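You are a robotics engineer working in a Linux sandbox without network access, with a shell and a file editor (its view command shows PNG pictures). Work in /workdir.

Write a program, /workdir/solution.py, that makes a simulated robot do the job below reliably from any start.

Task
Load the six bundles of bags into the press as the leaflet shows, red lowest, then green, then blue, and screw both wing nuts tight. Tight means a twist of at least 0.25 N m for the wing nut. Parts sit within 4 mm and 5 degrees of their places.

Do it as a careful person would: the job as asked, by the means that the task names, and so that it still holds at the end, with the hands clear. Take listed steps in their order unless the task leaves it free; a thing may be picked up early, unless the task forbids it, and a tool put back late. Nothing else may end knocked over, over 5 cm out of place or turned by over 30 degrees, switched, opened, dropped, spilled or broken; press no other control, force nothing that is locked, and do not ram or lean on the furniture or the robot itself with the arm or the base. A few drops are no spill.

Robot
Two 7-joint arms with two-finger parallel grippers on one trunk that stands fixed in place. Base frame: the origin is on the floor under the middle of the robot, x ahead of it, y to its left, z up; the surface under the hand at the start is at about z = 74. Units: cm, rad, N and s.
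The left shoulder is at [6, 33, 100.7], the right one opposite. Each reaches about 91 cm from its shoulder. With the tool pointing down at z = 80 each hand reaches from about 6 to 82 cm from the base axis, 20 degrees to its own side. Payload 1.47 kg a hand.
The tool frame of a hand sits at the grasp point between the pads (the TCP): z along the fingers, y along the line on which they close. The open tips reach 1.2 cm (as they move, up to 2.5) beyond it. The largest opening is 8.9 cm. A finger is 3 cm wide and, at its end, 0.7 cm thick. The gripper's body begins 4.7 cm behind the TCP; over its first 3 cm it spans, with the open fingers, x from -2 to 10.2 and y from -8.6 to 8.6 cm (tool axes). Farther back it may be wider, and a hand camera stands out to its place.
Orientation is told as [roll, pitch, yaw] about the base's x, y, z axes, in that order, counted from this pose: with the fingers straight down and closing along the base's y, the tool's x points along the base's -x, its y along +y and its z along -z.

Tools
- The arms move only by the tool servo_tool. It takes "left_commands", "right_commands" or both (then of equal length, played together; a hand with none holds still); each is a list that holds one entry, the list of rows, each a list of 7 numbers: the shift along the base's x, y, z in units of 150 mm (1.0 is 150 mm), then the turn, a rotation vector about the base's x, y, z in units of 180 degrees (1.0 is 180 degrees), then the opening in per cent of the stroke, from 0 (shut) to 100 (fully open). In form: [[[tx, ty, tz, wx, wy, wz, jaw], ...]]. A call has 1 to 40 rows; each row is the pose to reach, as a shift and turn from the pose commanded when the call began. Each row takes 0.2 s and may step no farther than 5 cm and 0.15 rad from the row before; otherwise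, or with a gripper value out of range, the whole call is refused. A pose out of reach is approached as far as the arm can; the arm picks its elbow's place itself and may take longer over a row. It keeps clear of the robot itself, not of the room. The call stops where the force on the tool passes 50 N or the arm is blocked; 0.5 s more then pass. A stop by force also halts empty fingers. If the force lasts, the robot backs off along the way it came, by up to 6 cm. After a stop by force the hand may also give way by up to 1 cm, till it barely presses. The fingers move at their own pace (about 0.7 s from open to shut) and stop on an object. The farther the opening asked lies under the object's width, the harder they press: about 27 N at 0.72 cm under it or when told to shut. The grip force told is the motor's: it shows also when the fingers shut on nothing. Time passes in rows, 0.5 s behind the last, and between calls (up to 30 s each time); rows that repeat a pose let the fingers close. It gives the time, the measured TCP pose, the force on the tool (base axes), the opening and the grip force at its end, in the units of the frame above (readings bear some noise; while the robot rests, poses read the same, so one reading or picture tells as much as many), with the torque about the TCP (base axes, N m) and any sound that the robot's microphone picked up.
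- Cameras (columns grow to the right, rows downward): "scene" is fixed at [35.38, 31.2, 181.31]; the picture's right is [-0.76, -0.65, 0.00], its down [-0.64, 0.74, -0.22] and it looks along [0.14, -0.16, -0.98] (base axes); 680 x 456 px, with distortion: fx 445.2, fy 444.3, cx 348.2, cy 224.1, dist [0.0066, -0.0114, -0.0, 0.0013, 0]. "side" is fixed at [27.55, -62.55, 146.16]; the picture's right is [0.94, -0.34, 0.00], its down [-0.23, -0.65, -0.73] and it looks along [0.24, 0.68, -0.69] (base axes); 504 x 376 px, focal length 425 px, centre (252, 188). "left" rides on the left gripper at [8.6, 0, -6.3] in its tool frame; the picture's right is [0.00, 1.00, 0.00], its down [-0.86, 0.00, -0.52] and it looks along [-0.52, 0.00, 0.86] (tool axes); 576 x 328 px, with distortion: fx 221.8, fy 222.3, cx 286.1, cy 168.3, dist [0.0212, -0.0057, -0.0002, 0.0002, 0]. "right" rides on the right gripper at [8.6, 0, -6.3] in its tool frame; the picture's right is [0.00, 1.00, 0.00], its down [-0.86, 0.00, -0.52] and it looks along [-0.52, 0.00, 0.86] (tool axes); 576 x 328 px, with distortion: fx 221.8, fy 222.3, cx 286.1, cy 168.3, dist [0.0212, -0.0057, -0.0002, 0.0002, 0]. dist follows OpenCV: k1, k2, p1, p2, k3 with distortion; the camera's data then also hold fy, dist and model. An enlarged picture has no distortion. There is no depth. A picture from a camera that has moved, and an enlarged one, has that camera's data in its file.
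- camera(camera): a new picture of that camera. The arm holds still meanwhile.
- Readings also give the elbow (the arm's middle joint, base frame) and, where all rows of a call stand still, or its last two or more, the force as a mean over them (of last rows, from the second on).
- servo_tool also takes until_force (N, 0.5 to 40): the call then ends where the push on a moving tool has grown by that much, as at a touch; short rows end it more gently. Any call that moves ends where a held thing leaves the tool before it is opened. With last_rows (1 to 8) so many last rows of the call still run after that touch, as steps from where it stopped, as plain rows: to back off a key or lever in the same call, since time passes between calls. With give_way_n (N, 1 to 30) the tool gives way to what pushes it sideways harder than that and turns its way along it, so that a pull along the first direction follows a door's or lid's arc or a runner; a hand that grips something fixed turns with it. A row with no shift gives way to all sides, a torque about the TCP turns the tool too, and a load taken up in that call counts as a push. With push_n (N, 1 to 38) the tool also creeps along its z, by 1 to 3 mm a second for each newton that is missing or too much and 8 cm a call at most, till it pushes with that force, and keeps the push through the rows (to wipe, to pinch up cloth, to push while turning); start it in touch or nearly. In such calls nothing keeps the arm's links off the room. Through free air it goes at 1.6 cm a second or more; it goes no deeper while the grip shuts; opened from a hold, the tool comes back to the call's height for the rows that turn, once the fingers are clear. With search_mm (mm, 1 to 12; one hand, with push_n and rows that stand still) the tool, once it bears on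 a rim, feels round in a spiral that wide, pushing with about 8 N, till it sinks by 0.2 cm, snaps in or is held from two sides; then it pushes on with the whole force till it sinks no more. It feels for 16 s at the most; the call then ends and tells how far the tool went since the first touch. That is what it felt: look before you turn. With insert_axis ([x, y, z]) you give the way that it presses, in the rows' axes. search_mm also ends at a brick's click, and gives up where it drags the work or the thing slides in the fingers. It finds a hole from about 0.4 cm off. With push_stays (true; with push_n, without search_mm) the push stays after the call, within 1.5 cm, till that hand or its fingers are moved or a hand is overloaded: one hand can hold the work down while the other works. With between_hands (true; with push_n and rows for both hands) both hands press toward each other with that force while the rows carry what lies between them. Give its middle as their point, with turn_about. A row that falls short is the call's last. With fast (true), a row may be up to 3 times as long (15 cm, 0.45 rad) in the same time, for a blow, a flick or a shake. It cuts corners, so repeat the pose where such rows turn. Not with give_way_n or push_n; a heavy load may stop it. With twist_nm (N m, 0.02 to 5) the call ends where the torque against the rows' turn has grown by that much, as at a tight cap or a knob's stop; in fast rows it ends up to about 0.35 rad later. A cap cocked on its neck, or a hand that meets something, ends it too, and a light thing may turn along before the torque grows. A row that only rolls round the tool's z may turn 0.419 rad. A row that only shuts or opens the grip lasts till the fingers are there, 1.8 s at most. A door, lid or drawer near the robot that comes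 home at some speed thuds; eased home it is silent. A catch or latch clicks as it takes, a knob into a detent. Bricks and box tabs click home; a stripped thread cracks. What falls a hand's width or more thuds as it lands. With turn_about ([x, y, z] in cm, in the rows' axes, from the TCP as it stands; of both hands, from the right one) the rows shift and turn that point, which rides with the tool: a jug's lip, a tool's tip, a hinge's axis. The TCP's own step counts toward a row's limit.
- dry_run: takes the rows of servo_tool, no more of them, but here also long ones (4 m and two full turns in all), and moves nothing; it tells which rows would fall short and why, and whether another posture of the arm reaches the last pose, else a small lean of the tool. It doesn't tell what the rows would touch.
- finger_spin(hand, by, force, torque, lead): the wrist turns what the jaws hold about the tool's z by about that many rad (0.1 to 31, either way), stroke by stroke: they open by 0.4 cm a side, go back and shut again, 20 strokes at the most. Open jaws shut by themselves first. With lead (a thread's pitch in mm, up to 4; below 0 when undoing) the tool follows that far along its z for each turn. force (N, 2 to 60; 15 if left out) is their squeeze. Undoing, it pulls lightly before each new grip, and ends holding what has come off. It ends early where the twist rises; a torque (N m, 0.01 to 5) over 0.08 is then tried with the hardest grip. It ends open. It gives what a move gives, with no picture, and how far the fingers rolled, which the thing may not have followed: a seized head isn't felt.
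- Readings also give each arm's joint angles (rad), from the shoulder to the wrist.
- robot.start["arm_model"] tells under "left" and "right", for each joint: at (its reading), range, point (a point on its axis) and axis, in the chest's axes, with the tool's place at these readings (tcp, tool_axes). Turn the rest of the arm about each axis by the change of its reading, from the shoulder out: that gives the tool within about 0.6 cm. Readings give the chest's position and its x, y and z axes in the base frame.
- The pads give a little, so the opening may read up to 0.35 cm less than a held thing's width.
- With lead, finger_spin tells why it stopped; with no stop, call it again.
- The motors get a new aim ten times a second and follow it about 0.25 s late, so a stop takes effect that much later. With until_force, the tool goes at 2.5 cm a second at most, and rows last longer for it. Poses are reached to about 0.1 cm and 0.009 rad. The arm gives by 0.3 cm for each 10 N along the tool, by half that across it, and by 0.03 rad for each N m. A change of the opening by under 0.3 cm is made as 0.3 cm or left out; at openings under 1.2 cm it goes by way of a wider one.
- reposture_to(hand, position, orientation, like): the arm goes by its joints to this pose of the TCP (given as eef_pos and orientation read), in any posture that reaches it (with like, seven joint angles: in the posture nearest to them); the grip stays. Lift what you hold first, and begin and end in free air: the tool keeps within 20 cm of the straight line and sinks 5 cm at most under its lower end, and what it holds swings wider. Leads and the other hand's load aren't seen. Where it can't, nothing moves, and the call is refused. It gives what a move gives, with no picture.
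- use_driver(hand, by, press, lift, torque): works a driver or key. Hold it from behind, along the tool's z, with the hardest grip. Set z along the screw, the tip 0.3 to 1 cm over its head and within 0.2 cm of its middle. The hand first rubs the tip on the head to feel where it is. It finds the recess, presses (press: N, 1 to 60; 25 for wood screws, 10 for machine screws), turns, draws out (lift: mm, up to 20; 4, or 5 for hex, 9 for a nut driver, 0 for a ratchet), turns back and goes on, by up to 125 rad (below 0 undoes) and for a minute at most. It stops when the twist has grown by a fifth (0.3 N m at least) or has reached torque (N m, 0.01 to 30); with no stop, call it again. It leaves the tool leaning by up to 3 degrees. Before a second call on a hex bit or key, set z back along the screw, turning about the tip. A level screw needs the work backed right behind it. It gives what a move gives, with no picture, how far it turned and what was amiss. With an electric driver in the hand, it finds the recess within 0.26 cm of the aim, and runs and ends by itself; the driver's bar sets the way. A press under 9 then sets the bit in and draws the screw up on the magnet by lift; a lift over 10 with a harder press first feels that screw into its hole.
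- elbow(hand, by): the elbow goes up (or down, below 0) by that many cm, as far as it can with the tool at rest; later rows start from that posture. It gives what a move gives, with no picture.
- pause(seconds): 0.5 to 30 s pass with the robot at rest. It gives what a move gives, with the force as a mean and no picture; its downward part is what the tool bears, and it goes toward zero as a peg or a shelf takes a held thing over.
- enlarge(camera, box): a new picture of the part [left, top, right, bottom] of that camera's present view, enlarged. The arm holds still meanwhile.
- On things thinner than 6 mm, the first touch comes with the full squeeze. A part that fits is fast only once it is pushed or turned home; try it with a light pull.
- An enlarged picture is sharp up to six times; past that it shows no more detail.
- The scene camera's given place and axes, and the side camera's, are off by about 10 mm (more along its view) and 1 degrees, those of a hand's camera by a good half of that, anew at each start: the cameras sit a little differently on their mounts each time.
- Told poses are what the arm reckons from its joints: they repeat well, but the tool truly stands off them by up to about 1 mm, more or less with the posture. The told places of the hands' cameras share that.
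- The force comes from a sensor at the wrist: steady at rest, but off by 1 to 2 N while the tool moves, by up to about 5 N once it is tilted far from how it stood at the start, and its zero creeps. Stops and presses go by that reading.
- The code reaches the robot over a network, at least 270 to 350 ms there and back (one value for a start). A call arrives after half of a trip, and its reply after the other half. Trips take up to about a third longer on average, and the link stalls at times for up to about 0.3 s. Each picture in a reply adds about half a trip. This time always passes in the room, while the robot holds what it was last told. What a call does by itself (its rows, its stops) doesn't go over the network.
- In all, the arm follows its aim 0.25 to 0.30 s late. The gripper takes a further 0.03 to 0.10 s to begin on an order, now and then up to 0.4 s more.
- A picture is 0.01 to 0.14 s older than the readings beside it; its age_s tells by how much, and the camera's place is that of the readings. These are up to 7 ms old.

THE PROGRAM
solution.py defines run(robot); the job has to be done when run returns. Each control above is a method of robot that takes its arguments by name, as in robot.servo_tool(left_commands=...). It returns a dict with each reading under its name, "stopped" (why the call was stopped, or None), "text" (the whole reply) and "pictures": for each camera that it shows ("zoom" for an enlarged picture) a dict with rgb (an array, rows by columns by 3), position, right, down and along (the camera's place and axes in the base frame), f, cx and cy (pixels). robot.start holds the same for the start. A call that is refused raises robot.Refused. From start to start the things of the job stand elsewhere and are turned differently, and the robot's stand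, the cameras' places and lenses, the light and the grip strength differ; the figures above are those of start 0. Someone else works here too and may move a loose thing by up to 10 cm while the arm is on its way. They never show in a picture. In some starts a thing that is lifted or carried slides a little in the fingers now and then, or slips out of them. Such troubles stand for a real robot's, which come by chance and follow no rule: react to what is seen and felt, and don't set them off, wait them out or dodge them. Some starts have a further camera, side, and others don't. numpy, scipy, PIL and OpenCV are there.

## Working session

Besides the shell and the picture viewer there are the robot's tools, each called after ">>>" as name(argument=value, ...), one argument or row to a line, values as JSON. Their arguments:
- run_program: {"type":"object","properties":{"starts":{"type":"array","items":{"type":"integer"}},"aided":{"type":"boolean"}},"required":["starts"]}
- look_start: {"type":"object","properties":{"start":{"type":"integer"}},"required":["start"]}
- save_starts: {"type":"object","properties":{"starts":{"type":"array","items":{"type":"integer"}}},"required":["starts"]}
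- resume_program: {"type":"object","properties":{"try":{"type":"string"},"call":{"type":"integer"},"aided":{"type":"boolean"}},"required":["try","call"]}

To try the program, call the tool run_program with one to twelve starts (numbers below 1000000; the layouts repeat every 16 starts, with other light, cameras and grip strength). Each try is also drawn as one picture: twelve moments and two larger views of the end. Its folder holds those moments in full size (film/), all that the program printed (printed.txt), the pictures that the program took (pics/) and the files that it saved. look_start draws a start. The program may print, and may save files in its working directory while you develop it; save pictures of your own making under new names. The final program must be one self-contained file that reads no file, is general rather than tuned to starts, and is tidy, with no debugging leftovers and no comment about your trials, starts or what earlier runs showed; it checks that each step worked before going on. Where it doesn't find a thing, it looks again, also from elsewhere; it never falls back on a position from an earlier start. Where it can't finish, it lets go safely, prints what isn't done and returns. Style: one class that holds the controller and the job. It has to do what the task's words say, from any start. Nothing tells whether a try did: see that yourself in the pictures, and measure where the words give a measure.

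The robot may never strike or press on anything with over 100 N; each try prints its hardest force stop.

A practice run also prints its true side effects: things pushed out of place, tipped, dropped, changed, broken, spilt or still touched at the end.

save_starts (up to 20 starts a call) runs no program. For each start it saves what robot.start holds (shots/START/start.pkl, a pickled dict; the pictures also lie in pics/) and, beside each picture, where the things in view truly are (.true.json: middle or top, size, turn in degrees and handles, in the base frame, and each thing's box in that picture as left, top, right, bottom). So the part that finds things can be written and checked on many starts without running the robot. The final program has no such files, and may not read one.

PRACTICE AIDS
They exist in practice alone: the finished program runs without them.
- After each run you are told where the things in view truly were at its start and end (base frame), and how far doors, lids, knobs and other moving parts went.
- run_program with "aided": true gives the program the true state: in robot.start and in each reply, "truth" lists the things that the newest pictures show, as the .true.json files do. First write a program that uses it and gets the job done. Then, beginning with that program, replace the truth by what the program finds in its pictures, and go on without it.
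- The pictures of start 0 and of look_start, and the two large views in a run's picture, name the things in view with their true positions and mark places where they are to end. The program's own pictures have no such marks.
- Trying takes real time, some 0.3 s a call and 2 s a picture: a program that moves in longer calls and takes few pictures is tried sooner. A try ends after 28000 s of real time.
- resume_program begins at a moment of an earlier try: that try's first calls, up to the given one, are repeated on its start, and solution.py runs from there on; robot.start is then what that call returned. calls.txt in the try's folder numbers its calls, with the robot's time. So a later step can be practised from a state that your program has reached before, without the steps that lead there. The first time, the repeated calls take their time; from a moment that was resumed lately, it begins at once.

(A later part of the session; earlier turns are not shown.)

View /tmp/a.png

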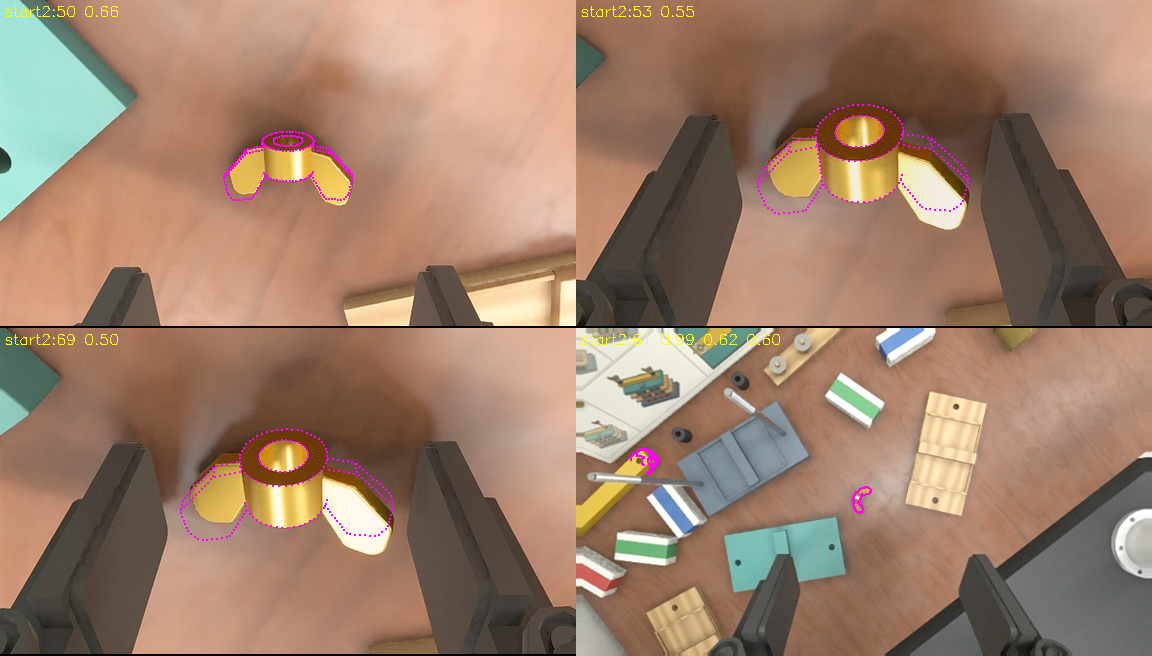

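```bash
cd /workdir; ls; wc -l src/*.py dev/*
```

```text
dev
pics
runs
shots
solution.py
src
start0
   284 src/a_geom.py
   141 src/b_parts.py
    93 src/c_arm.py
   188 src/d_see.py
   434 src/e_base.py
   201 src/f_plan.py
   188 src/g_carry.py
    15 src/i_job.py
     1 dev/D2.npy
     1 dev/D_004_start0.npy
     1 dev/D_005_start2.npy
    16 dev/a1.py
    24 dev/a2.py
    15 dev/ba1.py
    40 dev/ba2.py
    35 dev/ba3.py
   177 dev/base.py
     3 dev/build.sh
    16 dev/c1.py
     8 dev/d2.py
    14 dev/d3.py
    15 dev/dev_common.py
    49 dev/dims.py
    24 dev/e1.py
    30 dev/e2.py
    18 dev/e3.py
     5 dev/e4.py
    26 dev/e5.py
     8 dev/ed.py
    11 dev/fake.py
    27 dev/g1.py
    15 dev/g2.py
    86 dev/h.py
    26 dev/kin0.py
     3 dev/lg
    69 dev/lib0.py
    15 dev/mont.py
    91 dev/n1.py
   103 dev/n2.py
    28 dev/p1.py
    16 dev/p2.py
    10 dev/p3.py
    20 dev/p4.py
    12 dev/p5.py
     8 dev/p6.py
     8 dev/p7.py
    14 dev/r1.py
    23 dev/s1.py
     8 dev/s10.py
    13 dev/s11.py
     6 dev/s12.py
    18 dev/s2.py
    10 dev/s3.py
    13 dev/s4.py
     9 dev/s5.py
    10 dev/s6.py
     7 dev/s7.py
    11 dev/s8.py
    23 dev/s9.py
    14 dev/t1.py
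    15 dev/t2.py
    36 dev/t3.py
    59 dev/util.py
    16 dev/vf.py
    88 dev/vis0.py
    12 dev/w1.py
     4 dev/x.npy
    17 dev/x1.py
  3044 total
```

```bash
cd /workdir; cat src/a_geom.py src/b_parts.py
```

```text
"""Load the bag press as its leaflet shows and screw both wing nuts tight.

Every part has a small solid model. The hand cameras, calibrated on the press bed, find the parts by
colour and measure them by fitting the models' edges, on the table and again in the fingers. Grasps
and arm postures are chosen against a model of the room, and every contact is made under a force limit.
Units: cm, rad, N, N m. Poses are 4 x 4 matrices in the base frame.
"""
from contextlib import suppress
from functools import lru_cache, partial
from itertools import islice, product

import cv2
import numpy as np
from scipy import ndimage
from scipy.optimize import least_squares
from scipy.spatial.transform import Rotation

UP = np.array([0.0, 0.0, 1.0])
DEG = np.pi / 180


class Record:
    """A few named values."""

    def __init__(self, **values):
        vars(self).update(values)


# ---------------------------------------------------------------- poses

def frame(position=(0, 0, 0), axes=None):
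    pose = np.eye(4)
    pose[:3, 3] = position
    if axes is not None:
        pose[:3, :3] = axes
    return pose


def turn(vector):
    return cv2.Rodrigues(np.asarray(vector, float))[0]


def turn_of(axes):
    return Rotation.from_matrix(axes).as_rotvec()


def flat(x, y, z, yaw=0.0):
    return frame((x, y, z), turn(UP * yaw))


def inverse(pose):
    return frame(-pose[:3, :3].T @ pose[:3, 3], pose[:3, :3].T)


def apply(pose, points):
    return np.asarray(points) @ pose[:3, :3].T + pose[:3, 3]


def shifted(pose, shift):
    return frame(pose[:3, 3] + shift, pose[:3, :3])


def turned(pose, vector, pivot):
    axes = turn(vector)
    return frame(pivot + axes @ (pose[:3, 3] - pivot), axes @ pose[:3, :3])


def between(a, b, share):
    return frame(a[:3, 3] + share * (b[:3, 3] - a[:3, 3]),
                 turn(share * turn_of(b[:3, :3] @ a[:3, :3].T)) @ a[:3, :3])


def apart(a, b, shape):
    """How far the points of a shape move, at the most, between two poses."""
    return np.linalg.norm(apply(a, shape.points) - apply(b, shape.points), axis=1).max()


def bearing(vector):
    return np.arctan2(vector[1], vector[0])


def heading(angle):
    return np.array([np.cos(angle), np.sin(angle), 0.0])


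def wrap(angle, period=2 * np.pi):
    return (angle + period / 2) % period - period / 2


def tool_axes(side, lean=0.0):
    """Tool axes with the camera toward the bearing `side` and the fingers leaning that way."""
    z = heading(side) * np.sin(lean) - UP * np.cos(lean)
    x = heading(side) * np.cos(lean) + UP * np.sin(lean)
    return np.c_[x, np.cross(z, x), z]


# ---------------------------------------------------------------- solid models

def prism(outline, low, high, place=None, smooth=False, solid=True):
    """A convex outline (counter-clockwise) drawn out along z; if not solid, just the rims of a hole."""
    a = np.array(outline, float)
    b, count = np.roll(a, -1, 0), len(a)
    side = np.c_[(b - a)[:, 1], (a - b)[:, 0], np.zeros(count)]
    side /= np.linalg.norm(side, axis=1)[:, None]
    up = np.tile(UP, (count, 1))
    a0, a1, b0, b1 = (np.c_[ring, np.full(count, z)] for ring in (a, b) for z in (low, high))
    piece = Record(start=np.r_[a1, a0, a0], end=np.r_[b1, b0, a1], face1=np.r_[up, -up, side],
                   face2=np.r_[side, side, np.roll(side, 1, 0)] if solid else np.r_[up, -up, side],
                   sharp=np.r_[np.ones(2 * count, bool), np.full(count, not smooth)], solid=solid,
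                   normals=np.r_[side, [UP, -UP]], anchors=np.r_[a0, a1[:1], a0[:1]])
    if place is not None:
        for name in ("start", "end", "anchors"):
            setattr(piece, name, apply(place, getattr(piece, name)))
        for name in ("face1", "face2", "normals"):
            setattr(piece, name, getattr(piece, name) @ place[:3, :3].T)
    return piece


def block(x, y, half_x, half_y, low, high, place=None):
    return prism([(x - half_x, y - half_y), (x + half_x, y - half_y), (x + half_x, y + half_y),
                  (x - half_x, y + half_y)], low, high, place)


def cylinder(x, y, radius, low, high, solid=True, sides=32):
    angles = np.arange(sides) * 2 * np.pi / sides
    return prism(np.c_[x + radius * np.cos(angles), y + radius * np.sin(angles)], low, high, None, True, solid)


def model(pieces, spacing):
    """Points along all edges, and the bounding planes of all solid pieces."""
    def joined(name):
        return np.concatenate([getattr(piece, name) for piece in pieces])

    start, span = joined("start"), joined("end") - joined("start")
    length = np.linalg.norm(span, axis=1)
    counts = np.maximum(1, np.round(length / spacing).astype(int))
    edge = np.repeat(np.arange(len(start)), counts)
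    share = np.concatenate([(np.arange(count) + 0.5) / count for count in counts])
    solids = [piece for piece in pieces if piece.solid]
    return Record(points=start[edge] + span[edge] * share[:, None], tangents=(span / length[:, None])[edge],
                  face1=joined("face1")[edge], face2=joined("face2")[edge], sharp=joined("sharp")[edge],
                  hulls=[piece.start for piece in solids], middle=(start.min(0) + start.max(0)) / 2,
                  size=np.ptp(start, axis=0), radius=np.linalg.norm(np.ptp(start, axis=0)) / 2,
                  normals=np.concatenate([piece.normals for piece in solids]),
                  offsets=np.concatenate([(piece.normals * piece.anchors).sum(1) for piece in solids]),
                  firsts=np.cumsum([0] + [len(piece.normals) for piece in solids[:-1]]))


def distances(shape, points):
    """How far each point is outside the shape, at least; negative inside."""
    return np.maximum.reduceat(points @ shape.normals.T - shape.offsets, shape.firsts, axis=1).min(1)


def near_box(shape, points, margin):
    return (np.abs(points - shape.middle) < shape.size / 2 + margin).all(-1)


def hidden(shape, points, eye):
    """Which of the points the shape hides from the eye."""
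    rate = (eye - points) @ shape.normals.T
    rate[np.abs(rate) < 1e-9] = 1e-9
    crossing = (shape.offsets - 0.015 - points @ shape.normals.T) / rate
    enter = np.maximum.reduceat(np.where(rate < 0, crossing, 0), shape.firsts, axis=1)
    leave = np.minimum.reduceat(np.where(rate > 0, crossing, 1), shape.firsts, axis=1)
    return (np.maximum(enter, 0) < np.minimum(leave, 1)).any(1)


# ---------------------------------------------------------------- measuring in pictures

def project(view, points):
    local = apply(inverse(view.pose), points)
    return local[..., :2] / np.maximum(local[..., 2:], 1e-3) * view.focal + view.centre


def in_sight(view, points, blockers):
    """Which points lie within the picture and behind none of the (shape, pose) blockers."""
    pixels = project(view, points)
    seen = ((pixels > 3) & (pixels < np.array(view.rgb.shape[1::-1]) - 4)).all(1)
    for shape, pose in blockers:
        back = inverse(pose)
        seen[seen] = ~hidden(shape, apply(back, points[seen]), apply(back, view.pose[:3, 3]))
    return seen


def outline_in_view(view, shape, pose, axes, blockers):
    """The visible edge points, and how they move across their edges with the part's pose."""
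    sight = apply(inverse(pose), view.pose[:3, 3]) - shape.points
    front1, front2 = (sight * shape.face1).sum(1) > 0, (sight * shape.face2).sum(1) > 0
    chosen = np.flatnonzero(np.where(shape.sharp, front1 | front2, front1 ^ front2))
    chosen = chosen[in_sight(view, apply(pose, shape.points[chosen]), [(shape, pose), *view.blockers, *blockers])]
    world = apply(pose, shape.points[chosen])
    pixels = project(view, world)
    along = project(view, world + 0.02 * shape.tangents[chosen] @ pose[:3, :3].T) - pixels
    along /= np.linalg.norm(along, axis=1)[:, None] + 1e-12
    across = np.c_[-along[:, 1], along[:, 0]]
    local = apply(inverse(view.pose), world)
    gain = across * view.focal / local[:, 2:]
    gain = np.c_[gain, -(gain * local[:, :2]).sum(1) / local[:, 2]]
    pull = gain @ view.pose[:3, :3].T
    slopes = np.c_[pull @ axes, np.cross(world - apply(pose, shape.middle), pull) @ axes]
    return Record(view=view, pixels=pixels, along=along, across=across, slopes=slopes)


def edge_profiles(outline, stride, reach):
    """Colour contrast across each edge point, at 2 * reach + 1 places that lie `stride` pixels apart."""
    image = cv2.GaussianBlur(outline.view.rgb.astype(np.float32), (0, 0), max(0.8, 0.7 * stride))
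    steps = np.arange(-reach - 1, reach + 2)[:, None] * stride
    colours = 0
    for side in (-1.5, 0, 1.5):
        at = (outline.pixels + side * outline.along)[:, None] + outline.across[:, None] * steps
        colours = colours + cv2.remap(image, at.astype(np.float32), None, cv2.INTER_CUBIC,
                                      borderMode=cv2.BORDER_REPLICATE) / 3
    contrast = np.linalg.norm(colours[:, 2:] - colours[:, :-2], axis=2) / min(1.0, stride)
    peaks = contrast == ndimage.maximum_filter1d(contrast, 3, axis=1)
    peaks[:, [0, -1]] = False
    return contrast, np.where(peaks & (contrast > 6), contrast / (contrast + 20), 0)


def search_edges(outlines, spread):
    """The step, within the spread, that lays most of the model's edges on edges of the pictures."""
    reach, tables, slopes = 40, [], []
    for outline in outlines:
        stride = max(0.7, 2.2 * np.median(np.linalg.norm(outline.slopes * spread, axis=1)) / reach)
        tables.append(edge_profiles(outline, stride, reach)[1])
        slopes.append(outline.slopes * spread / stride)
    random = np.random.default_rng(0)
    some = random.permutation(sum(map(len, tables)))[:700]
    table, slopes = np.concatenate(tables)[some], np.concatenate(slopes)[some].astype(np.float32)
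    steps = random.normal(0, 0.8, (3000, len(spread)))
    steps[0] = 0
    scale = np.median(np.linalg.norm(slopes, axis=1)) + 1e-6
    for width in (4, 3, 2, 1.5, 1.2, 1):
        bell = -0.5 * (np.arange(-10, 11) / width) ** 2
        soft = np.exp(ndimage.grey_dilation(np.log(table + 1e-6), structure=bell[None]))
        soft[:, 0] = soft[:, -1] = soft.mean(1)
        places = np.clip(np.rint(steps.astype(np.float32) @ slopes.T).astype(int) + reach, 0, 2 * reach)
        scores = soft[np.arange(len(soft)), places].mean(1) - 0.003 * (steps ** 2).sum(1)
        best = steps[np.argsort(-scores)[:60]]
        steps = np.r_[best, np.repeat(best, 25, 0) + random.normal(0, 0.7 * width / scale, (1500, len(spread)))]
    return best[0] * spread


def settle_edges(outlines, spread, so_far, width):
    """A robust least-squares step onto the nearest edges, and the share of points that then lie on one."""
    misses, weights, slopes = [], [], []
    for outline in outlines:
        grain = max(1.0, outline.view.focal[0] / 600)
        reach, rows = int(2 * width * grain) + 2, np.arange(len(outline.pixels))
        contrast, peaks = edge_profiles(outline, 0.5, reach)
        liking = peaks * np.exp(-0.5 * (np.arange(-reach, reach + 1) / (0.6 * reach)) ** 2)
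        at = np.clip(liking.argmax(1), 1, 2 * reach - 1)
        before, here, after = (contrast[rows, at + k] for k in (-1, 0, 1))
        fraction = np.clip(0.5 * (before - after) / np.minimum(before - 2 * here + after, -1e-6), -0.5, 0.5)
        misses.append(0.5 * (at - reach + fraction) / grain)
        weights.append(peaks[rows, at])
        slopes.append(outline.slopes * spread / grain)
    miss, weight, slope = map(np.concatenate, (misses, weights, slopes))
    step = np.zeros(len(spread))
    for _ in range(6):
        trust = weight / (1 + ((miss - slope @ step) / (0.5 * width)) ** 2) ** 2
        step = np.linalg.solve(slope.T @ (slope * trust[:, None]) + np.eye(len(spread)),
                               slope.T @ (trust * miss) - so_far / spread)
    return step * spread, np.mean((np.abs(miss - slope @ step) < 1.2) & (weight > 0))


def fit(views, shape, pose, spread, axes=np.eye(3), blockers=(), searches=(1, 0.3)):
    """Fit a part's pose to the edges in the views. Its support is the share of its edges that are found.

    The spread tells how far off the three shifts and three turns, along `axes`, may be.
    """
    spread, so_far, support, points = np.array(spread, float), np.zeros(6), 0.0, 0
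    for share, width in [(share, None) for share in searches] + [(None, width) for width in (3, 2, 1.5)]:
        outlines = [outline_in_view(view, shape, pose, axes, blockers) for view in views]
        outlines = [outline for outline in outlines if len(outline.pixels) > 10]
        points = sum(len(outline.pixels) for outline in outlines)
        if not outlines:
            return Record(pose=pose, support=0.0, points=0)
        if share:
            step = search_edges(outlines, spread * share)
        else:
            step, support = settle_edges(outlines, spread, so_far, width)
        so_far += step
        pose = shifted(turned(pose, axes @ step[3:], apply(pose, shape.middle)), axes @ step[:3])
    return Record(pose=pose, support=support, points=points)


# ---------------------------------------------------------------- the parts and the gripper

ROD = 8.8               # from the middle of the bed to each rod
ROD_TOP = 18.2
NOSE = 0.21             # length of a rod's thin end
POCKET = 3.65           # from the middle of a tray to the middle of each bundle
PEG = 1.8               # how high the pegs on the strip hold the washers
WING = [(0.8, 0.25), (1.58, 0.42), (2.46, 1.42), (2.37, 2.14), (2.14, 2.42), (1.43, 2.33), (0.8, 1.2)]
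ALONG_Y = frame(axes=turn([np.pi / 2, 0, 0]))                   # outlines in x and z
ALONG_X = frame(axes=[[0, 0, 1], [1, 0, 0], [0, 1, 0]])         # outlines in y and z
OPEN = 8.88
HOVER = 8.0             # from this far above its place a hand looks and then feels its way down
UPRIGHT = np.eye(4)
ON_ITS_SIDE = {"nut": frame((0, 1.2, 0.95)) @ ALONG_Y, "buffer": frame((0, 0.9, 1.3)) @ ALONG_Y}


def tray(floor):
    """The rib and the fences that hold two bundles."""
    pieces = [block(0, 0, 0.975, 5.18, floor, floor + 0.87)]
    for sign in (-1, 1):
        pieces += [block(sign * 6.43, 0, 0.14, 5.19, floor, floor + 0.35),
                   block(0, sign * 5.05, 6.29, 0.14, floor, floor + 0.35)]
    return pieces


def plate(half_width, height):
    return [block(0, 0, 10.5, half_width, 0, height)] + [cylinder(x, 0, 0.6, 0, height, False) for x in (-ROD, ROD)]


def ring(radius, bore, height):
    return [cylinder(0, 0, radius, 0, height, sides=48), cylinder(0, 0, bore, 0, height, False)]


def rods():
    return [cylinder(x, 0, radius, low, high, sides=16) for x in (-ROD, ROD)
            for radius, low, high in ((0.5, 2, 13.27), (0.5, 13.27, ROD_TOP - NOSE), (0.405, ROD_TOP - NOSE, ROD_TOP))]


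def kind(pieces, spacing, colour, count, level):
    """`level` is the height of the face that bears the next part."""
    return Record(shape=model(pieces, spacing), colour=colour, count=count, level=level)


BUNDLE = [block(0, 0, 2.48, 4.75, 0, 2.2), block(0, 0, 1.25, 4.755, 0, 2.205)]
KINDS = {
    "bed": kind([block(0, 0, 10.68, 5.71, 0.1, 2)] + tray(2) + rods(), 0.3, "slate", 1, 2.0),
    "board": kind(plate(5.3, 0.8) + tray(0.8), 0.3, "wood", 2, 0.8),
    "top board": kind(plate(5.3, 1.4) + [block(0, 0, 1.18, 4.48, 1.4, 2.29)], 0.3, "teal", 1, 2.3),
    "beam": kind(plate(1.5, 1.6), 0.25, "yellow", 1, 1.6),
    "red bundle": kind(BUNDLE, 0.2, "red", 2, 2.2),
    "green bundle": kind(BUNDLE, 0.2, "green", 2, 2.2),
    "blue bundle": kind(BUNDLE, 0.2, "blue", 2, 2.2),
    "strip": kind([block(0, 0, 12.5, 1.95, 0, 0.4)] + [cylinder(x, 0, 0.4, 0.4, 2.6, sides=6) for x in (-10, -4, 4, 10)],
                  0.3, "wood", 1, 0.4),
    "buffer": kind(ring(1.3, 0.56, 1.8), 0.15, "black", 2, 1.8),
    "washer": kind(ring(1.5, 0.55, 0.3), 0.15, "white", 2, 0.3),
    "nut": kind(ring(0.95, 0.535, 1.2) + [prism(WING, -0.19, 0.19, flat(0, 0, 0, yaw) @ ALONG_Y) for yaw in (0, np.pi)],
                0.12, "brass", 2, 1.2),
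}


def layers():
    """The press from the bed up: each layer's kind of part and its seats in the bed's frame."""
    level, found = KINDS["bed"].level, []
    for name, spacing in (("red bundle", POCKET), ("board", 0), ("green bundle", POCKET), ("board", 0), ("blue bundle", POCKET),
                          ("top board", 0), ("beam", 0), ("buffer", ROD), ("washer", ROD), ("nut", ROD)):
        found.append(Record(name=name, seats=[flat(x, 0, level) for x in sorted({-spacing, spacing})]))
        level += KINDS[name].level
    return found


LAYERS = layers()
LET_GO = {"buffer": ROD_TOP - 1.5, "washer": ROD_TOP - 1.5, "nut": ROD_TOP - NOSE}      # heights on the rod


def hold(height, width, depth, sides, offsets=(0,), leans=(-37, -20, 0, 20, 31, 40, 47, 53), squeeze=1.0, rise=HOVER):
    """How a part is held: the pads meet its axis at this height, reach `depth` lower and close in by `squeeze`.

    The camera may stand at any of the `sides` (degrees from the part's x), the hold be offset that way.
    """
    return Record(point=UP * height, width=width, depth=depth, sides=np.array(sides) * DEG, offsets=offsets,
                  leans=np.array(leans) * DEG, squeeze=squeeze, rise=rise)


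HOLDS = {               # by colour, and by whether the part lies on its side
    **{(colour, False): hold(1.75, 4.96, 0.7, (90, 270), (-3, -1.5, 0, 1.5, 3)) for colour in ("red", "green", "blue")},
    ("wood", False): hold(1.3, 1.95, 0.42, (90, 270), (-1.5, 0, 1.5)),
    ("teal", False): hold(1.9, 2.36, 0.42, (90, 270), (-1.5, 0, 1.5)),
    ("yellow", False): hold(0.95, 3.0, 0.7, (0, 180), (-3, -1.5, 0, 1.5, 3)),
    ("black", False): hold(1.1, 2.6, 0.75, range(0, 360, 20), squeeze=0.4),
    ("black", True): hold(1.0, 2.6, 0.9, (90, 270), (-0.5, 0, 0.5), squeeze=0.42),
    ("white", False): hold(0.15, 3.0, 0.55, range(0, 360, 20)),
    ("brass", False): hold(0.7, 1.9, 0.45, (0, 180), leans=(0,), rise=4.0),
    ("brass", True): hold(1.42, 4.92, 0.7, (90, 270), (-0.5, 0, 0.5)),
}


def lies(pose):
    return pose[2, 2] < 0.5


def is_round(name, lying=False):
    return name in ("buffer", "washer") and not lying


def tip(gap):
    """How far the fingertips reach beyond the tool's origin at this opening."""
    return np.sqrt(5.47 ** 2 - ((gap - 1.7) / 2) ** 2) - 2.93


@lru_cache
def gripper(gap):
    """The fingers and the body of a gripper at this opening, in the tool's frame."""
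    end, inner = tip(gap), gap / 2
    knuckle = np.interp(gap, (0, 2, 5.5, OPEN), (5.1, 6.05, 7.35, 8.55))
    height = np.interp(gap, (0, 2, 5.5, OPEN), (-3.9, -4.1, -5.15, -6.75))
    links = [(1, -8), (4.5, -9), (knuckle, height - 1.2), (knuckle, height), (inner + 1.4, end - 3.8), (inner, end - 4.2)]
    fingers, linkage = [], []
    for side in (np.eye(4), flat(0, 0, 0, np.pi)):
        fingers += [block(0, inner + 0.35, 1.5, 0.35, end - 4.2, end, side),
                    block(0, inner + 1.05, 0.8, 0.35, end - 4.2, end - 0.8, side)]
        linkage.append(prism(links, -1.4, 1.4, side @ ALONG_X))
    body = [prism([(-3.7, -15), (3.7, -15), (2.2, -4.7), (-2.2, -4.7)], -5, 5, ALONG_Y),
            prism([(3.6, -13.2), (10.9, -8.8), (9.5, -6.4), (7.3, -7.8), (3.6, -11.8)], -1.3, 1.3, ALONG_Y),
            block(-4.4, 0, 1.2, 1.6, -12.1, -8.1)]
    return Record(fingers=model(fingers, 0.4), body=model(body + linkage, 0.8), in_view=model(fingers + linkage, 5))


def grasps(pose, how, floor):
    """The hand poses that hold a part at this pose, and their costs. A leaning hand holds with the pads' corners."""
    point, hands, costs = apply(pose, how.point), [], []
    depth = min(how.depth, point[2] - floor - 0.06)
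    for side, lean, offset in product(how.sides + bearing(pose[:3, 0]), how.leans, how.offsets):
        slope, axes = abs(np.sin(lean)), tool_axes(side, lean)
        from_edge = min(1.5, 0.45 * depth / max(slope, 1e-6))
        contact = (np.sign(lean) * (from_edge - 1.5), 0, tip(how.width) - (depth - from_edge * slope) / np.cos(lean))
        hands.append(frame(point + offset * heading(side) - axes @ contact, axes))
        costs.append(1.5 * lean ** 2 + 0.15 * abs(offset))
    return np.array(hands), np.array(costs)
```

```bash
cd /workdir; cat src/c_arm.py src/d_see.py
```

```text
# ---------------------------------------------------------------- arm kinematics, many postures at once

HAND_DOWN = np.diag([-1.0, 1.0, -1.0])
STRAIGHT_ELBOW = 0.4
BALLS = np.array([      # they cover the arm: link, place from the shoulder (ahead, outward, up) and radius
    (2, 0, 0, 19, 5), (2, 5.3, 7, 29.3, 6), (2, 5.3, -1, 29.3, 6), (3, -2.5, 7, 36.5, 5.5), (3, -2.5, 0, 37, 5.5),
    (3, -2.5, 0, 46, 5), (4, -2.5, 5, 54, 4.5), (4, -2.5, 6.5, 62.5, 4.5), (4, -2.5, 0, 63.5, 5.5),
    (5, -10.1, 0, 65, 5.5), (5, -10.1, 0, 71, 4.8)])


def reading(reply, side):
    return frame(reply[f"{side}_eef_pos"], Rotation.from_euler("xyz", reply[f"{side}_orientation"]).as_matrix() @ HAND_DOWN)


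def joint_chain(start, side):
    """The arm's axes, joints, tool and covering balls in the base frame, with all joints at zero."""
    told = start["arm_model"][side]
    chest = frame(start["chest position"], Rotation.from_matrix(np.transpose(start["chest axes"])).as_matrix())
    axes = np.array(told["axis"], float) @ chest[:3, :3].T
    tool = frame(told["tcp"], Rotation.from_matrix(np.transpose(told["tool_axes"])).as_matrix())
    chain = Record(axes=axes / np.linalg.norm(axes, axis=1)[:, None], points=apply(chest, told["point"]),
                   tool=chest @ tool, limits=np.array(told["range"], float).T)
    chain.tool, chain.axes, chain.points, _ = (values[0] for values in forward(chain, -np.array([told["at"]])))
    chain.balls = chain.points[0] + BALLS[:, 1:4] * (1, np.sign(chain.points[0, 1]), 1)
    return chain


def forward(chain, angles):
    """The tool poses, each joint's axis and a point on it, and how each link has moved."""
    cross = np.cross(np.eye(3), chain.axes[:, None])
    angles = angles[..., None, None]
    turns = np.eye(3) + np.sin(angles) * cross + (1 - np.cos(angles)) * (cross @ cross)
    links = np.tile(np.eye(4), (len(angles), 7, 1, 1))
    links[..., :3, :3], links[..., :3, 3] = turns, chain.points - (turns @ chain.points[..., None])[..., 0]
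    for joint in range(1, 7):
        links[:, joint] = links[:, joint - 1] @ links[:, joint]
    axes, points = ((links[..., :3, :3] @ vectors[..., None])[..., 0] for vectors in (chain.axes, chain.points))
    return links[:, 6] @ chain.tool, axes, points + links[..., :3, 3], links


def arm_balls(chain, angles):
    links = forward(chain, angles)[3][:, BALLS[:, 0].astype(int)]
    return (links[..., :3, :3] @ chain.balls[..., None])[..., 0] + links[..., :3, 3]


def pursue(chain, angles, goals, steps, swing=None):
    """Move toward the goals by least joint motion, as the servo does. Gives the angles and who has arrived.

    With `swing`, the upper arm's roll also seeks that angle and the forearm's its middle.
    """
    for step in range(steps + 1):
        poses, axes, points, _ = forward(chain, angles)
        miss = np.c_[(goals - poses)[:, :3, 3] / 100, turn_of(goals[:, :3, :3] @ poses[:, :3, :3].transpose(0, 2, 1))]
        if step == steps:
            return angles, np.abs(miss).max(1) < 0.002
        slopes = np.concatenate([np.cross(axes, poses[:, None, :3, 3] - points) / 100, axes], 2)
        pull = np.zeros((len(angles), 7, 1))
        if swing is not None and step < steps - 3:
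            pull[:, 2, 0], pull[:, 4, 0] = 0.6 * (swing - angles[:, 2]), -0.12 * angles[:, 4]
        rows = slopes.transpose(0, 2, 1)
        change = pull + slopes @ np.linalg.solve(rows @ slopes + 1e-4 * np.eye(6), miss[..., None] - rows @ pull)
        angles = angles + change[..., 0] / np.maximum(1, np.abs(change).max(1) / 0.4)
        angles[:, 3] = np.maximum(angles[:, 3], STRAIGHT_ELBOW + 0.15)


def postures(chain, goals, swing=0.0):
    """An elbow-up posture for each goal, and whether it reaches that."""
    out = goals[:, :3, 3] - 25 * goals[:, :3, 2] - chain.points[0]
    angles = np.tile([0, 0.1, 0, 1.6, 0, 1.1, 0], (len(goals), 1))
    straight_ahead = forward(chain, angles[:1])[0][0, :3, 3] - chain.points[0]
    angles[:, 0] = wrap(bearing(out.T) - bearing(straight_ahead)) * np.sign(chain.axes[0, 2])
    poses = forward(chain, angles)[0]
    rest = Rotation.from_matrix(poses[:, :3, :3].transpose(0, 2, 1) @ goals[:, :3, :3]).as_quat()
    angles[:, 6] = wrap(2 * np.arctan2(rest[:, 2], rest[:, 3])) * roll_sense(chain)
    angles, arrived = pursue(chain, angles, goals, 24, swing)
    angles[:, 6] = wrap(angles[:, 6])
    return angles, arrived


def roll_sense(chain):
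    """Whether the last joint turns the tool about its z (1) or the other way (-1)."""
    return np.sign(chain.axes[6] @ chain.tool[:3, 2])


def strain(chain, angles):
    """A cost for postures near a joint's end, a stretched elbow or a straight wrist; infinite if too near."""
    room = np.minimum(angles - chain.limits[0], chain.limits[1] - angles).min(-1)
    bend = angles[..., 3] - STRAIGHT_ELBOW
    cost = (4 * np.maximum(0, 0.45 - room) + 4 * np.maximum(0, 0.7 - bend)
            + 4 * np.maximum(0, 0.35 - np.abs(angles[..., 5])) + 0.5 * angles[..., 2] ** 2 + 0.2 * angles[..., 4] ** 2)
    return np.where((room > 0.12) & (bend > 0.28), cost, np.inf)


# ---------------------------------------------------------------- finding things by colour

CELL = 0.25
TABLE_RGB = np.array([125, 78, 58])
COLOURS = {             # ranges of hue (degrees), saturation and value, once the table has its usual colour
    "table": ((7, 24.5), (0.24, 0.76), (35, 195)),
    "wood": ((24.5, 50), (0.25, 0.68), (85, 255)),
    "yellow": ((28, 62), (0.55, 1), (90, 255)),
    "brass": ((22, 62), (0.6, 1), (50, 255)),
    "glint": ((26, 75), (0.12, 1), (150, 255)),
    "red": ((-20, 9), (0.48, 1), (70, 255)),
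    "green": ((95, 152), (0.3, 1), (50, 255)),
    "teal": ((150, 195), (0.22, 1), (60, 255)),
    "blue": ((205, 245), (0.42, 1), (60, 255)),
    "slate": ((175, 265), (0.05, 0.42), (45, 200)),
    "black": ((0, 360), (0, 0.3), (0, 88)),
    "white": ((0, 360), (0, 0.24), (95, 255)),
}


def colour_gain(rgb):
    """The factors for red, green and blue that give the table in this picture its usual colour."""
    pixels = rgb.reshape(-1, 3).astype(float)
    red, green, blue = pixels.T
    table = (red > 1.3 * green) & (red < 2.3 * green) & (green > 0.95 * blue) & (green < 1.7 * blue) & (red > 35)
    return TABLE_RGB / np.median(pixels[table], 0) if table.mean() > 0.02 else np.ones(3)


def camera_pose(picture):
    axes = np.c_[picture["right"], picture["down"], picture["along"]]
    return frame(picture["position"], Rotation.from_matrix(axes).as_matrix())


def make_view(picture, pose, gain, blockers=()):
    """A picture without distortion, with its camera's pose and the (shape, pose) things that block its sight."""
    rgb, focal = picture["rgb"], np.array([picture["f"], picture.get("fy", picture["f"])])
    centre = np.array([picture["cx"], picture["cy"]]) - 0.5
    if picture.get("dist") is not None:
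        lens = np.array([[focal[0], 0, centre[0]], [0, focal[1], centre[1]], [0, 0, 1]])
        maps = cv2.initUndistortRectifyMap(lens, np.array(picture["dist"], float), None, lens, rgb.shape[1::-1], cv2.CV_32FC1)
        rgb = cv2.remap(rgb, *maps, cv2.INTER_CUBIC, borderMode=cv2.BORDER_REPLICATE)
    smooth = cv2.GaussianBlur(rgb, (0, 0), 0.6)
    balanced = np.where(smooth.min(2, keepdims=True) > 235, 255, np.minimum(smooth * gain, 255))
    hue, saturation, value = cv2.split(cv2.cvtColor(balanced.astype(np.float32), cv2.COLOR_RGB2HSV))
    masks = {name: ((hue - hues[0]) % 360 <= hues[1] - hues[0]) & (saturation >= saturations[0])
             & (saturation <= saturations[1]) & (value >= values[0]) & (value <= values[1])
             for name, (hues, saturations, values) in COLOURS.items()}
    masks["brass"] |= masks["glint"] | (smooth.max(2) > 245)
    view = Record(rgb=rgb, focal=focal, centre=centre, pose=pose, masks=masks, blockers=list(blockers))
    masks["open"] = ~covered(view, blockers, 0.3)
    masks["bare"] = ndimage.binary_opening(masks["table"], np.ones((5, 5))) & masks["open"]
    return view


def covered(view, things, margin):
    """The pixels within `margin` of any of the (shape, pose) things."""
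    mask = np.zeros(view.rgb.shape[:2], np.uint8)
    for shape, pose in things:
        for corners in shape.hulls:
            corners = apply(pose, corners)
            depth = apply(inverse(view.pose), corners)[:, 2]
            if (depth > 1).sum() > 2:
                hull = cv2.convexHull(project(view, corners[depth > 1]).round().astype(np.int32))
                cv2.fillConvexPoly(mask, hull, 1)
                cv2.polylines(mask, [hull], True, 1, int(np.clip(2 * margin * view.focal[0] / depth.max(), 1, 60)))
    return mask > 0


def sampled(mask, pixels):
    return cv2.remap(mask.astype(np.float32), pixels.astype(np.float32), None, cv2.INTER_LINEAR)


def level_grid(low, high, z, cell):
    x, y = np.meshgrid(np.arange(low[0], high[0], cell), np.arange(low[1], high[1], cell), indexing="ij")
    return np.dstack([x, y, np.full(x.shape, z)])


def beside(shape, pose, points, margin):
    """Which points lie within the margin of a level shape's box, as seen from above."""
    return near_box(shape, apply(inverse(pose), np.where(UP, apply(pose, shape.middle), points)), margin)


def from_above(views, names, grid):
    """How much each cell has each colour, mostly by the view that looks straightest down on it."""
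    sums, total = dict.fromkeys(names, 0), 1e-9
    for view in views:
        ray, pixels = view.pose[:3, 3] - grid, project(view, grid)
        weight = sampled(view.masks["open"], pixels) * (ray[..., 2] ** 2 / (ray ** 2).sum(2)) ** 5
        total = total + weight
        for name in sums:
            sums[name] = sums[name] + weight * sampled(view.masks[name], pixels)
    return {name: (sums[name] / total).astype(np.float32) for name in names}


@lru_cache(None)
def stencils(name, lying, yaw):
    """Weights over the cells in and around a part: where its colour is, its rim, and a bundle's white flanks."""
    shape, rest = KINDS[name].shape, ON_ITS_SIDE[name] if lying else UPRIGHT
    size = np.ceil(min(shape.radius + 1.5, 14) / CELL) * CELL
    grid = level_grid((-size, -size), (size + CELL / 2,) * 2, 0, CELL)
    local = apply(flat(0, 0, 0, -yaw), grid.reshape(-1, 3))
    heights = (0.95,) if lying else (0.2, 0.6, 1.5)
    depth = np.min([distances(shape, apply(inverse(rest), local + UP * z)) for z in heights], 0)
    inside = (depth < 0).reshape(grid.shape[:2])
    away = ndimage.distance_transform_edt(~inside) * CELL
    band = (np.abs(local[:, 0]) < 1.25).reshape(inside.shape)
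    bore = (np.hypot(local[:, 0], local[:, 1]) < 0.6).reshape(inside.shape)
    regions = [inside & band, (away > 0.3) & (away < 1.3), inside & ~band] if "bundle" in name else \
        [inside & ~(bore & (not lying)), (away > 0.3) & (away < 1.3)]
    return [region.astype(np.float32) / region.sum() for region in regions]


def spot(views, name, floor, low, high, lying=False, things=()):
    """Where, between two corners and beside the known things, such a part may rest: (score, pose), best first."""
    part, rest = KINDS[name], ON_ITS_SIDE[name] if lying else UPRIGHT
    margin = min(part.shape.radius, 12.5) + 1.5
    grid = level_grid(np.subtract(low[:2], margin), np.add(high[:2], margin), floor + part.level, CELL)
    maps = from_above(views, (part.colour, "white", "table"), grid)
    allowed = ((grid[..., :2] >= low[:2]) & (grid[..., :2] <= high[:2])).all(2)
    for shape, pose in things:
        there = beside(shape, pose, grid, 0.2)
        maps["table"][there] = 1
        if name != "washer" or shape is not KINDS["strip"].shape:
            maps[part.colour][there] *= 0.3
    turns = 1 if is_round(name, lying) else 36
    yaws = np.arange(turns) / turns * (2 * np.pi if name == "nut" and lying else np.pi)
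    scores = []
    for yaw in yaws:
        inside, rim, *flanks = stencils(name, lying, yaw)
        score = cv2.filter2D(maps[part.colour], -1, inside) * (1 - cv2.filter2D(maps[part.colour], -1, rim))
        if flanks:
            score *= np.minimum(1, 0.3 + cv2.filter2D(maps["white"], -1, flanks[0]))
        elif part.shape.radius < 4:
            score *= np.minimum(1, 0.3 + cv2.filter2D(maps["table"], -1, rim)) ** 2
        scores.append(score)
    best, which, found = np.max(scores, 0) * allowed, np.argmax(scores, 0), []
    while best.max() > 0.25 and len(found) < 6:
        cell = np.unravel_index(best.argmax(), best.shape)
        place = flat(*grid[cell][:2], floor, yaws[which[cell]])
        found.append((float(best[cell]), place @ rest))
        best[beside(part.shape, place @ rest, grid, 0.4 * part.shape.size[:2].min())] = 0
    return found


# ---------------------------------------------------------------- the room

ROOM_LOW, ROOM_HIGH = np.array([10, -90]), np.array([116, 90])


def table_edges(views, z):
    """The table's far, left, right and near edge, as rows of outward normal and offset."""
    grid = level_grid(ROOM_LOW, ROOM_HIGH, z, CELL)
    seen = np.max([sampled(view.masks["bare"], project(view, grid)) for view in views], 0) > 0.5
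    labels, _ = ndimage.label(ndimage.binary_opening(seen, np.ones((8, 8))))
    sizes = np.bincount(labels[labels > 0])
    table = (labels > 0) & (sizes[labels] > 0.02 * sizes.max())
    border = grid[table & ~ndimage.binary_erosion(table)]

    def edges_at(askew):
        normals = np.array([heading(askew + quarter * np.pi / 2) for quarter in (0, 1, 3, 2)])
        return np.c_[normals, (border @ normals.T).max(0)]

    return max(map(edges_at, np.arange(-20, 20, 0.2) * DEG),
               key=lambda edges: np.exp(2 * (border @ edges[:, :3].T - edges[:, 3])).sum())


def clutter_field(views, things, edges, z):
    """Each 1 cm cube's distance to whatever else stands on the table: free is what a ray to the table passes.

    What reaches back to the far wall is taken to lean on it, as the leaflets do.
    """
    grid = level_grid(ROOM_LOW, ROOM_HIGH, z, 1.0)
    free, seen = np.zeros((*grid.shape[:2], 36), bool), False
    for view in views:
        seen = seen | (sampled(view.masks["open"], project(view, grid)) > 0.5)
        for height in range(min(36, int(view.pose[2, 3] - z - 3))):
            free[..., height] |= sampled(view.masks["bare"], project(view, grid + UP * height)) > 0.5
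    heights = np.where(free.any(2), free.argmax(2), np.where(seen, 36, 18))
    heights[(grid @ edges[:, :3].T > edges[:, 3] - 2).any(2)] = 0
    for shape, pose in things:
        heights[beside(shape, pose, grid, 1.0)] = 0
    heights = ndimage.grey_closing(ndimage.grey_opening(heights, (3, 3)), (4, 4))
    leaning = np.cumprod(((heights > 0) | (grid @ edges[0, :3] > edges[0, 3] - 6))[::-1], 0)[::-1]
    heights = np.where(leaning, np.minimum(heights, 1.5 + 1.8 * np.cumsum(leaning, 0)), heights)
    solid = np.arange(70) < heights[..., None]
    return ndimage.distance_transform_edt(~solid) - 0.5 if solid.any() else np.full(solid.shape, 99.0)
```

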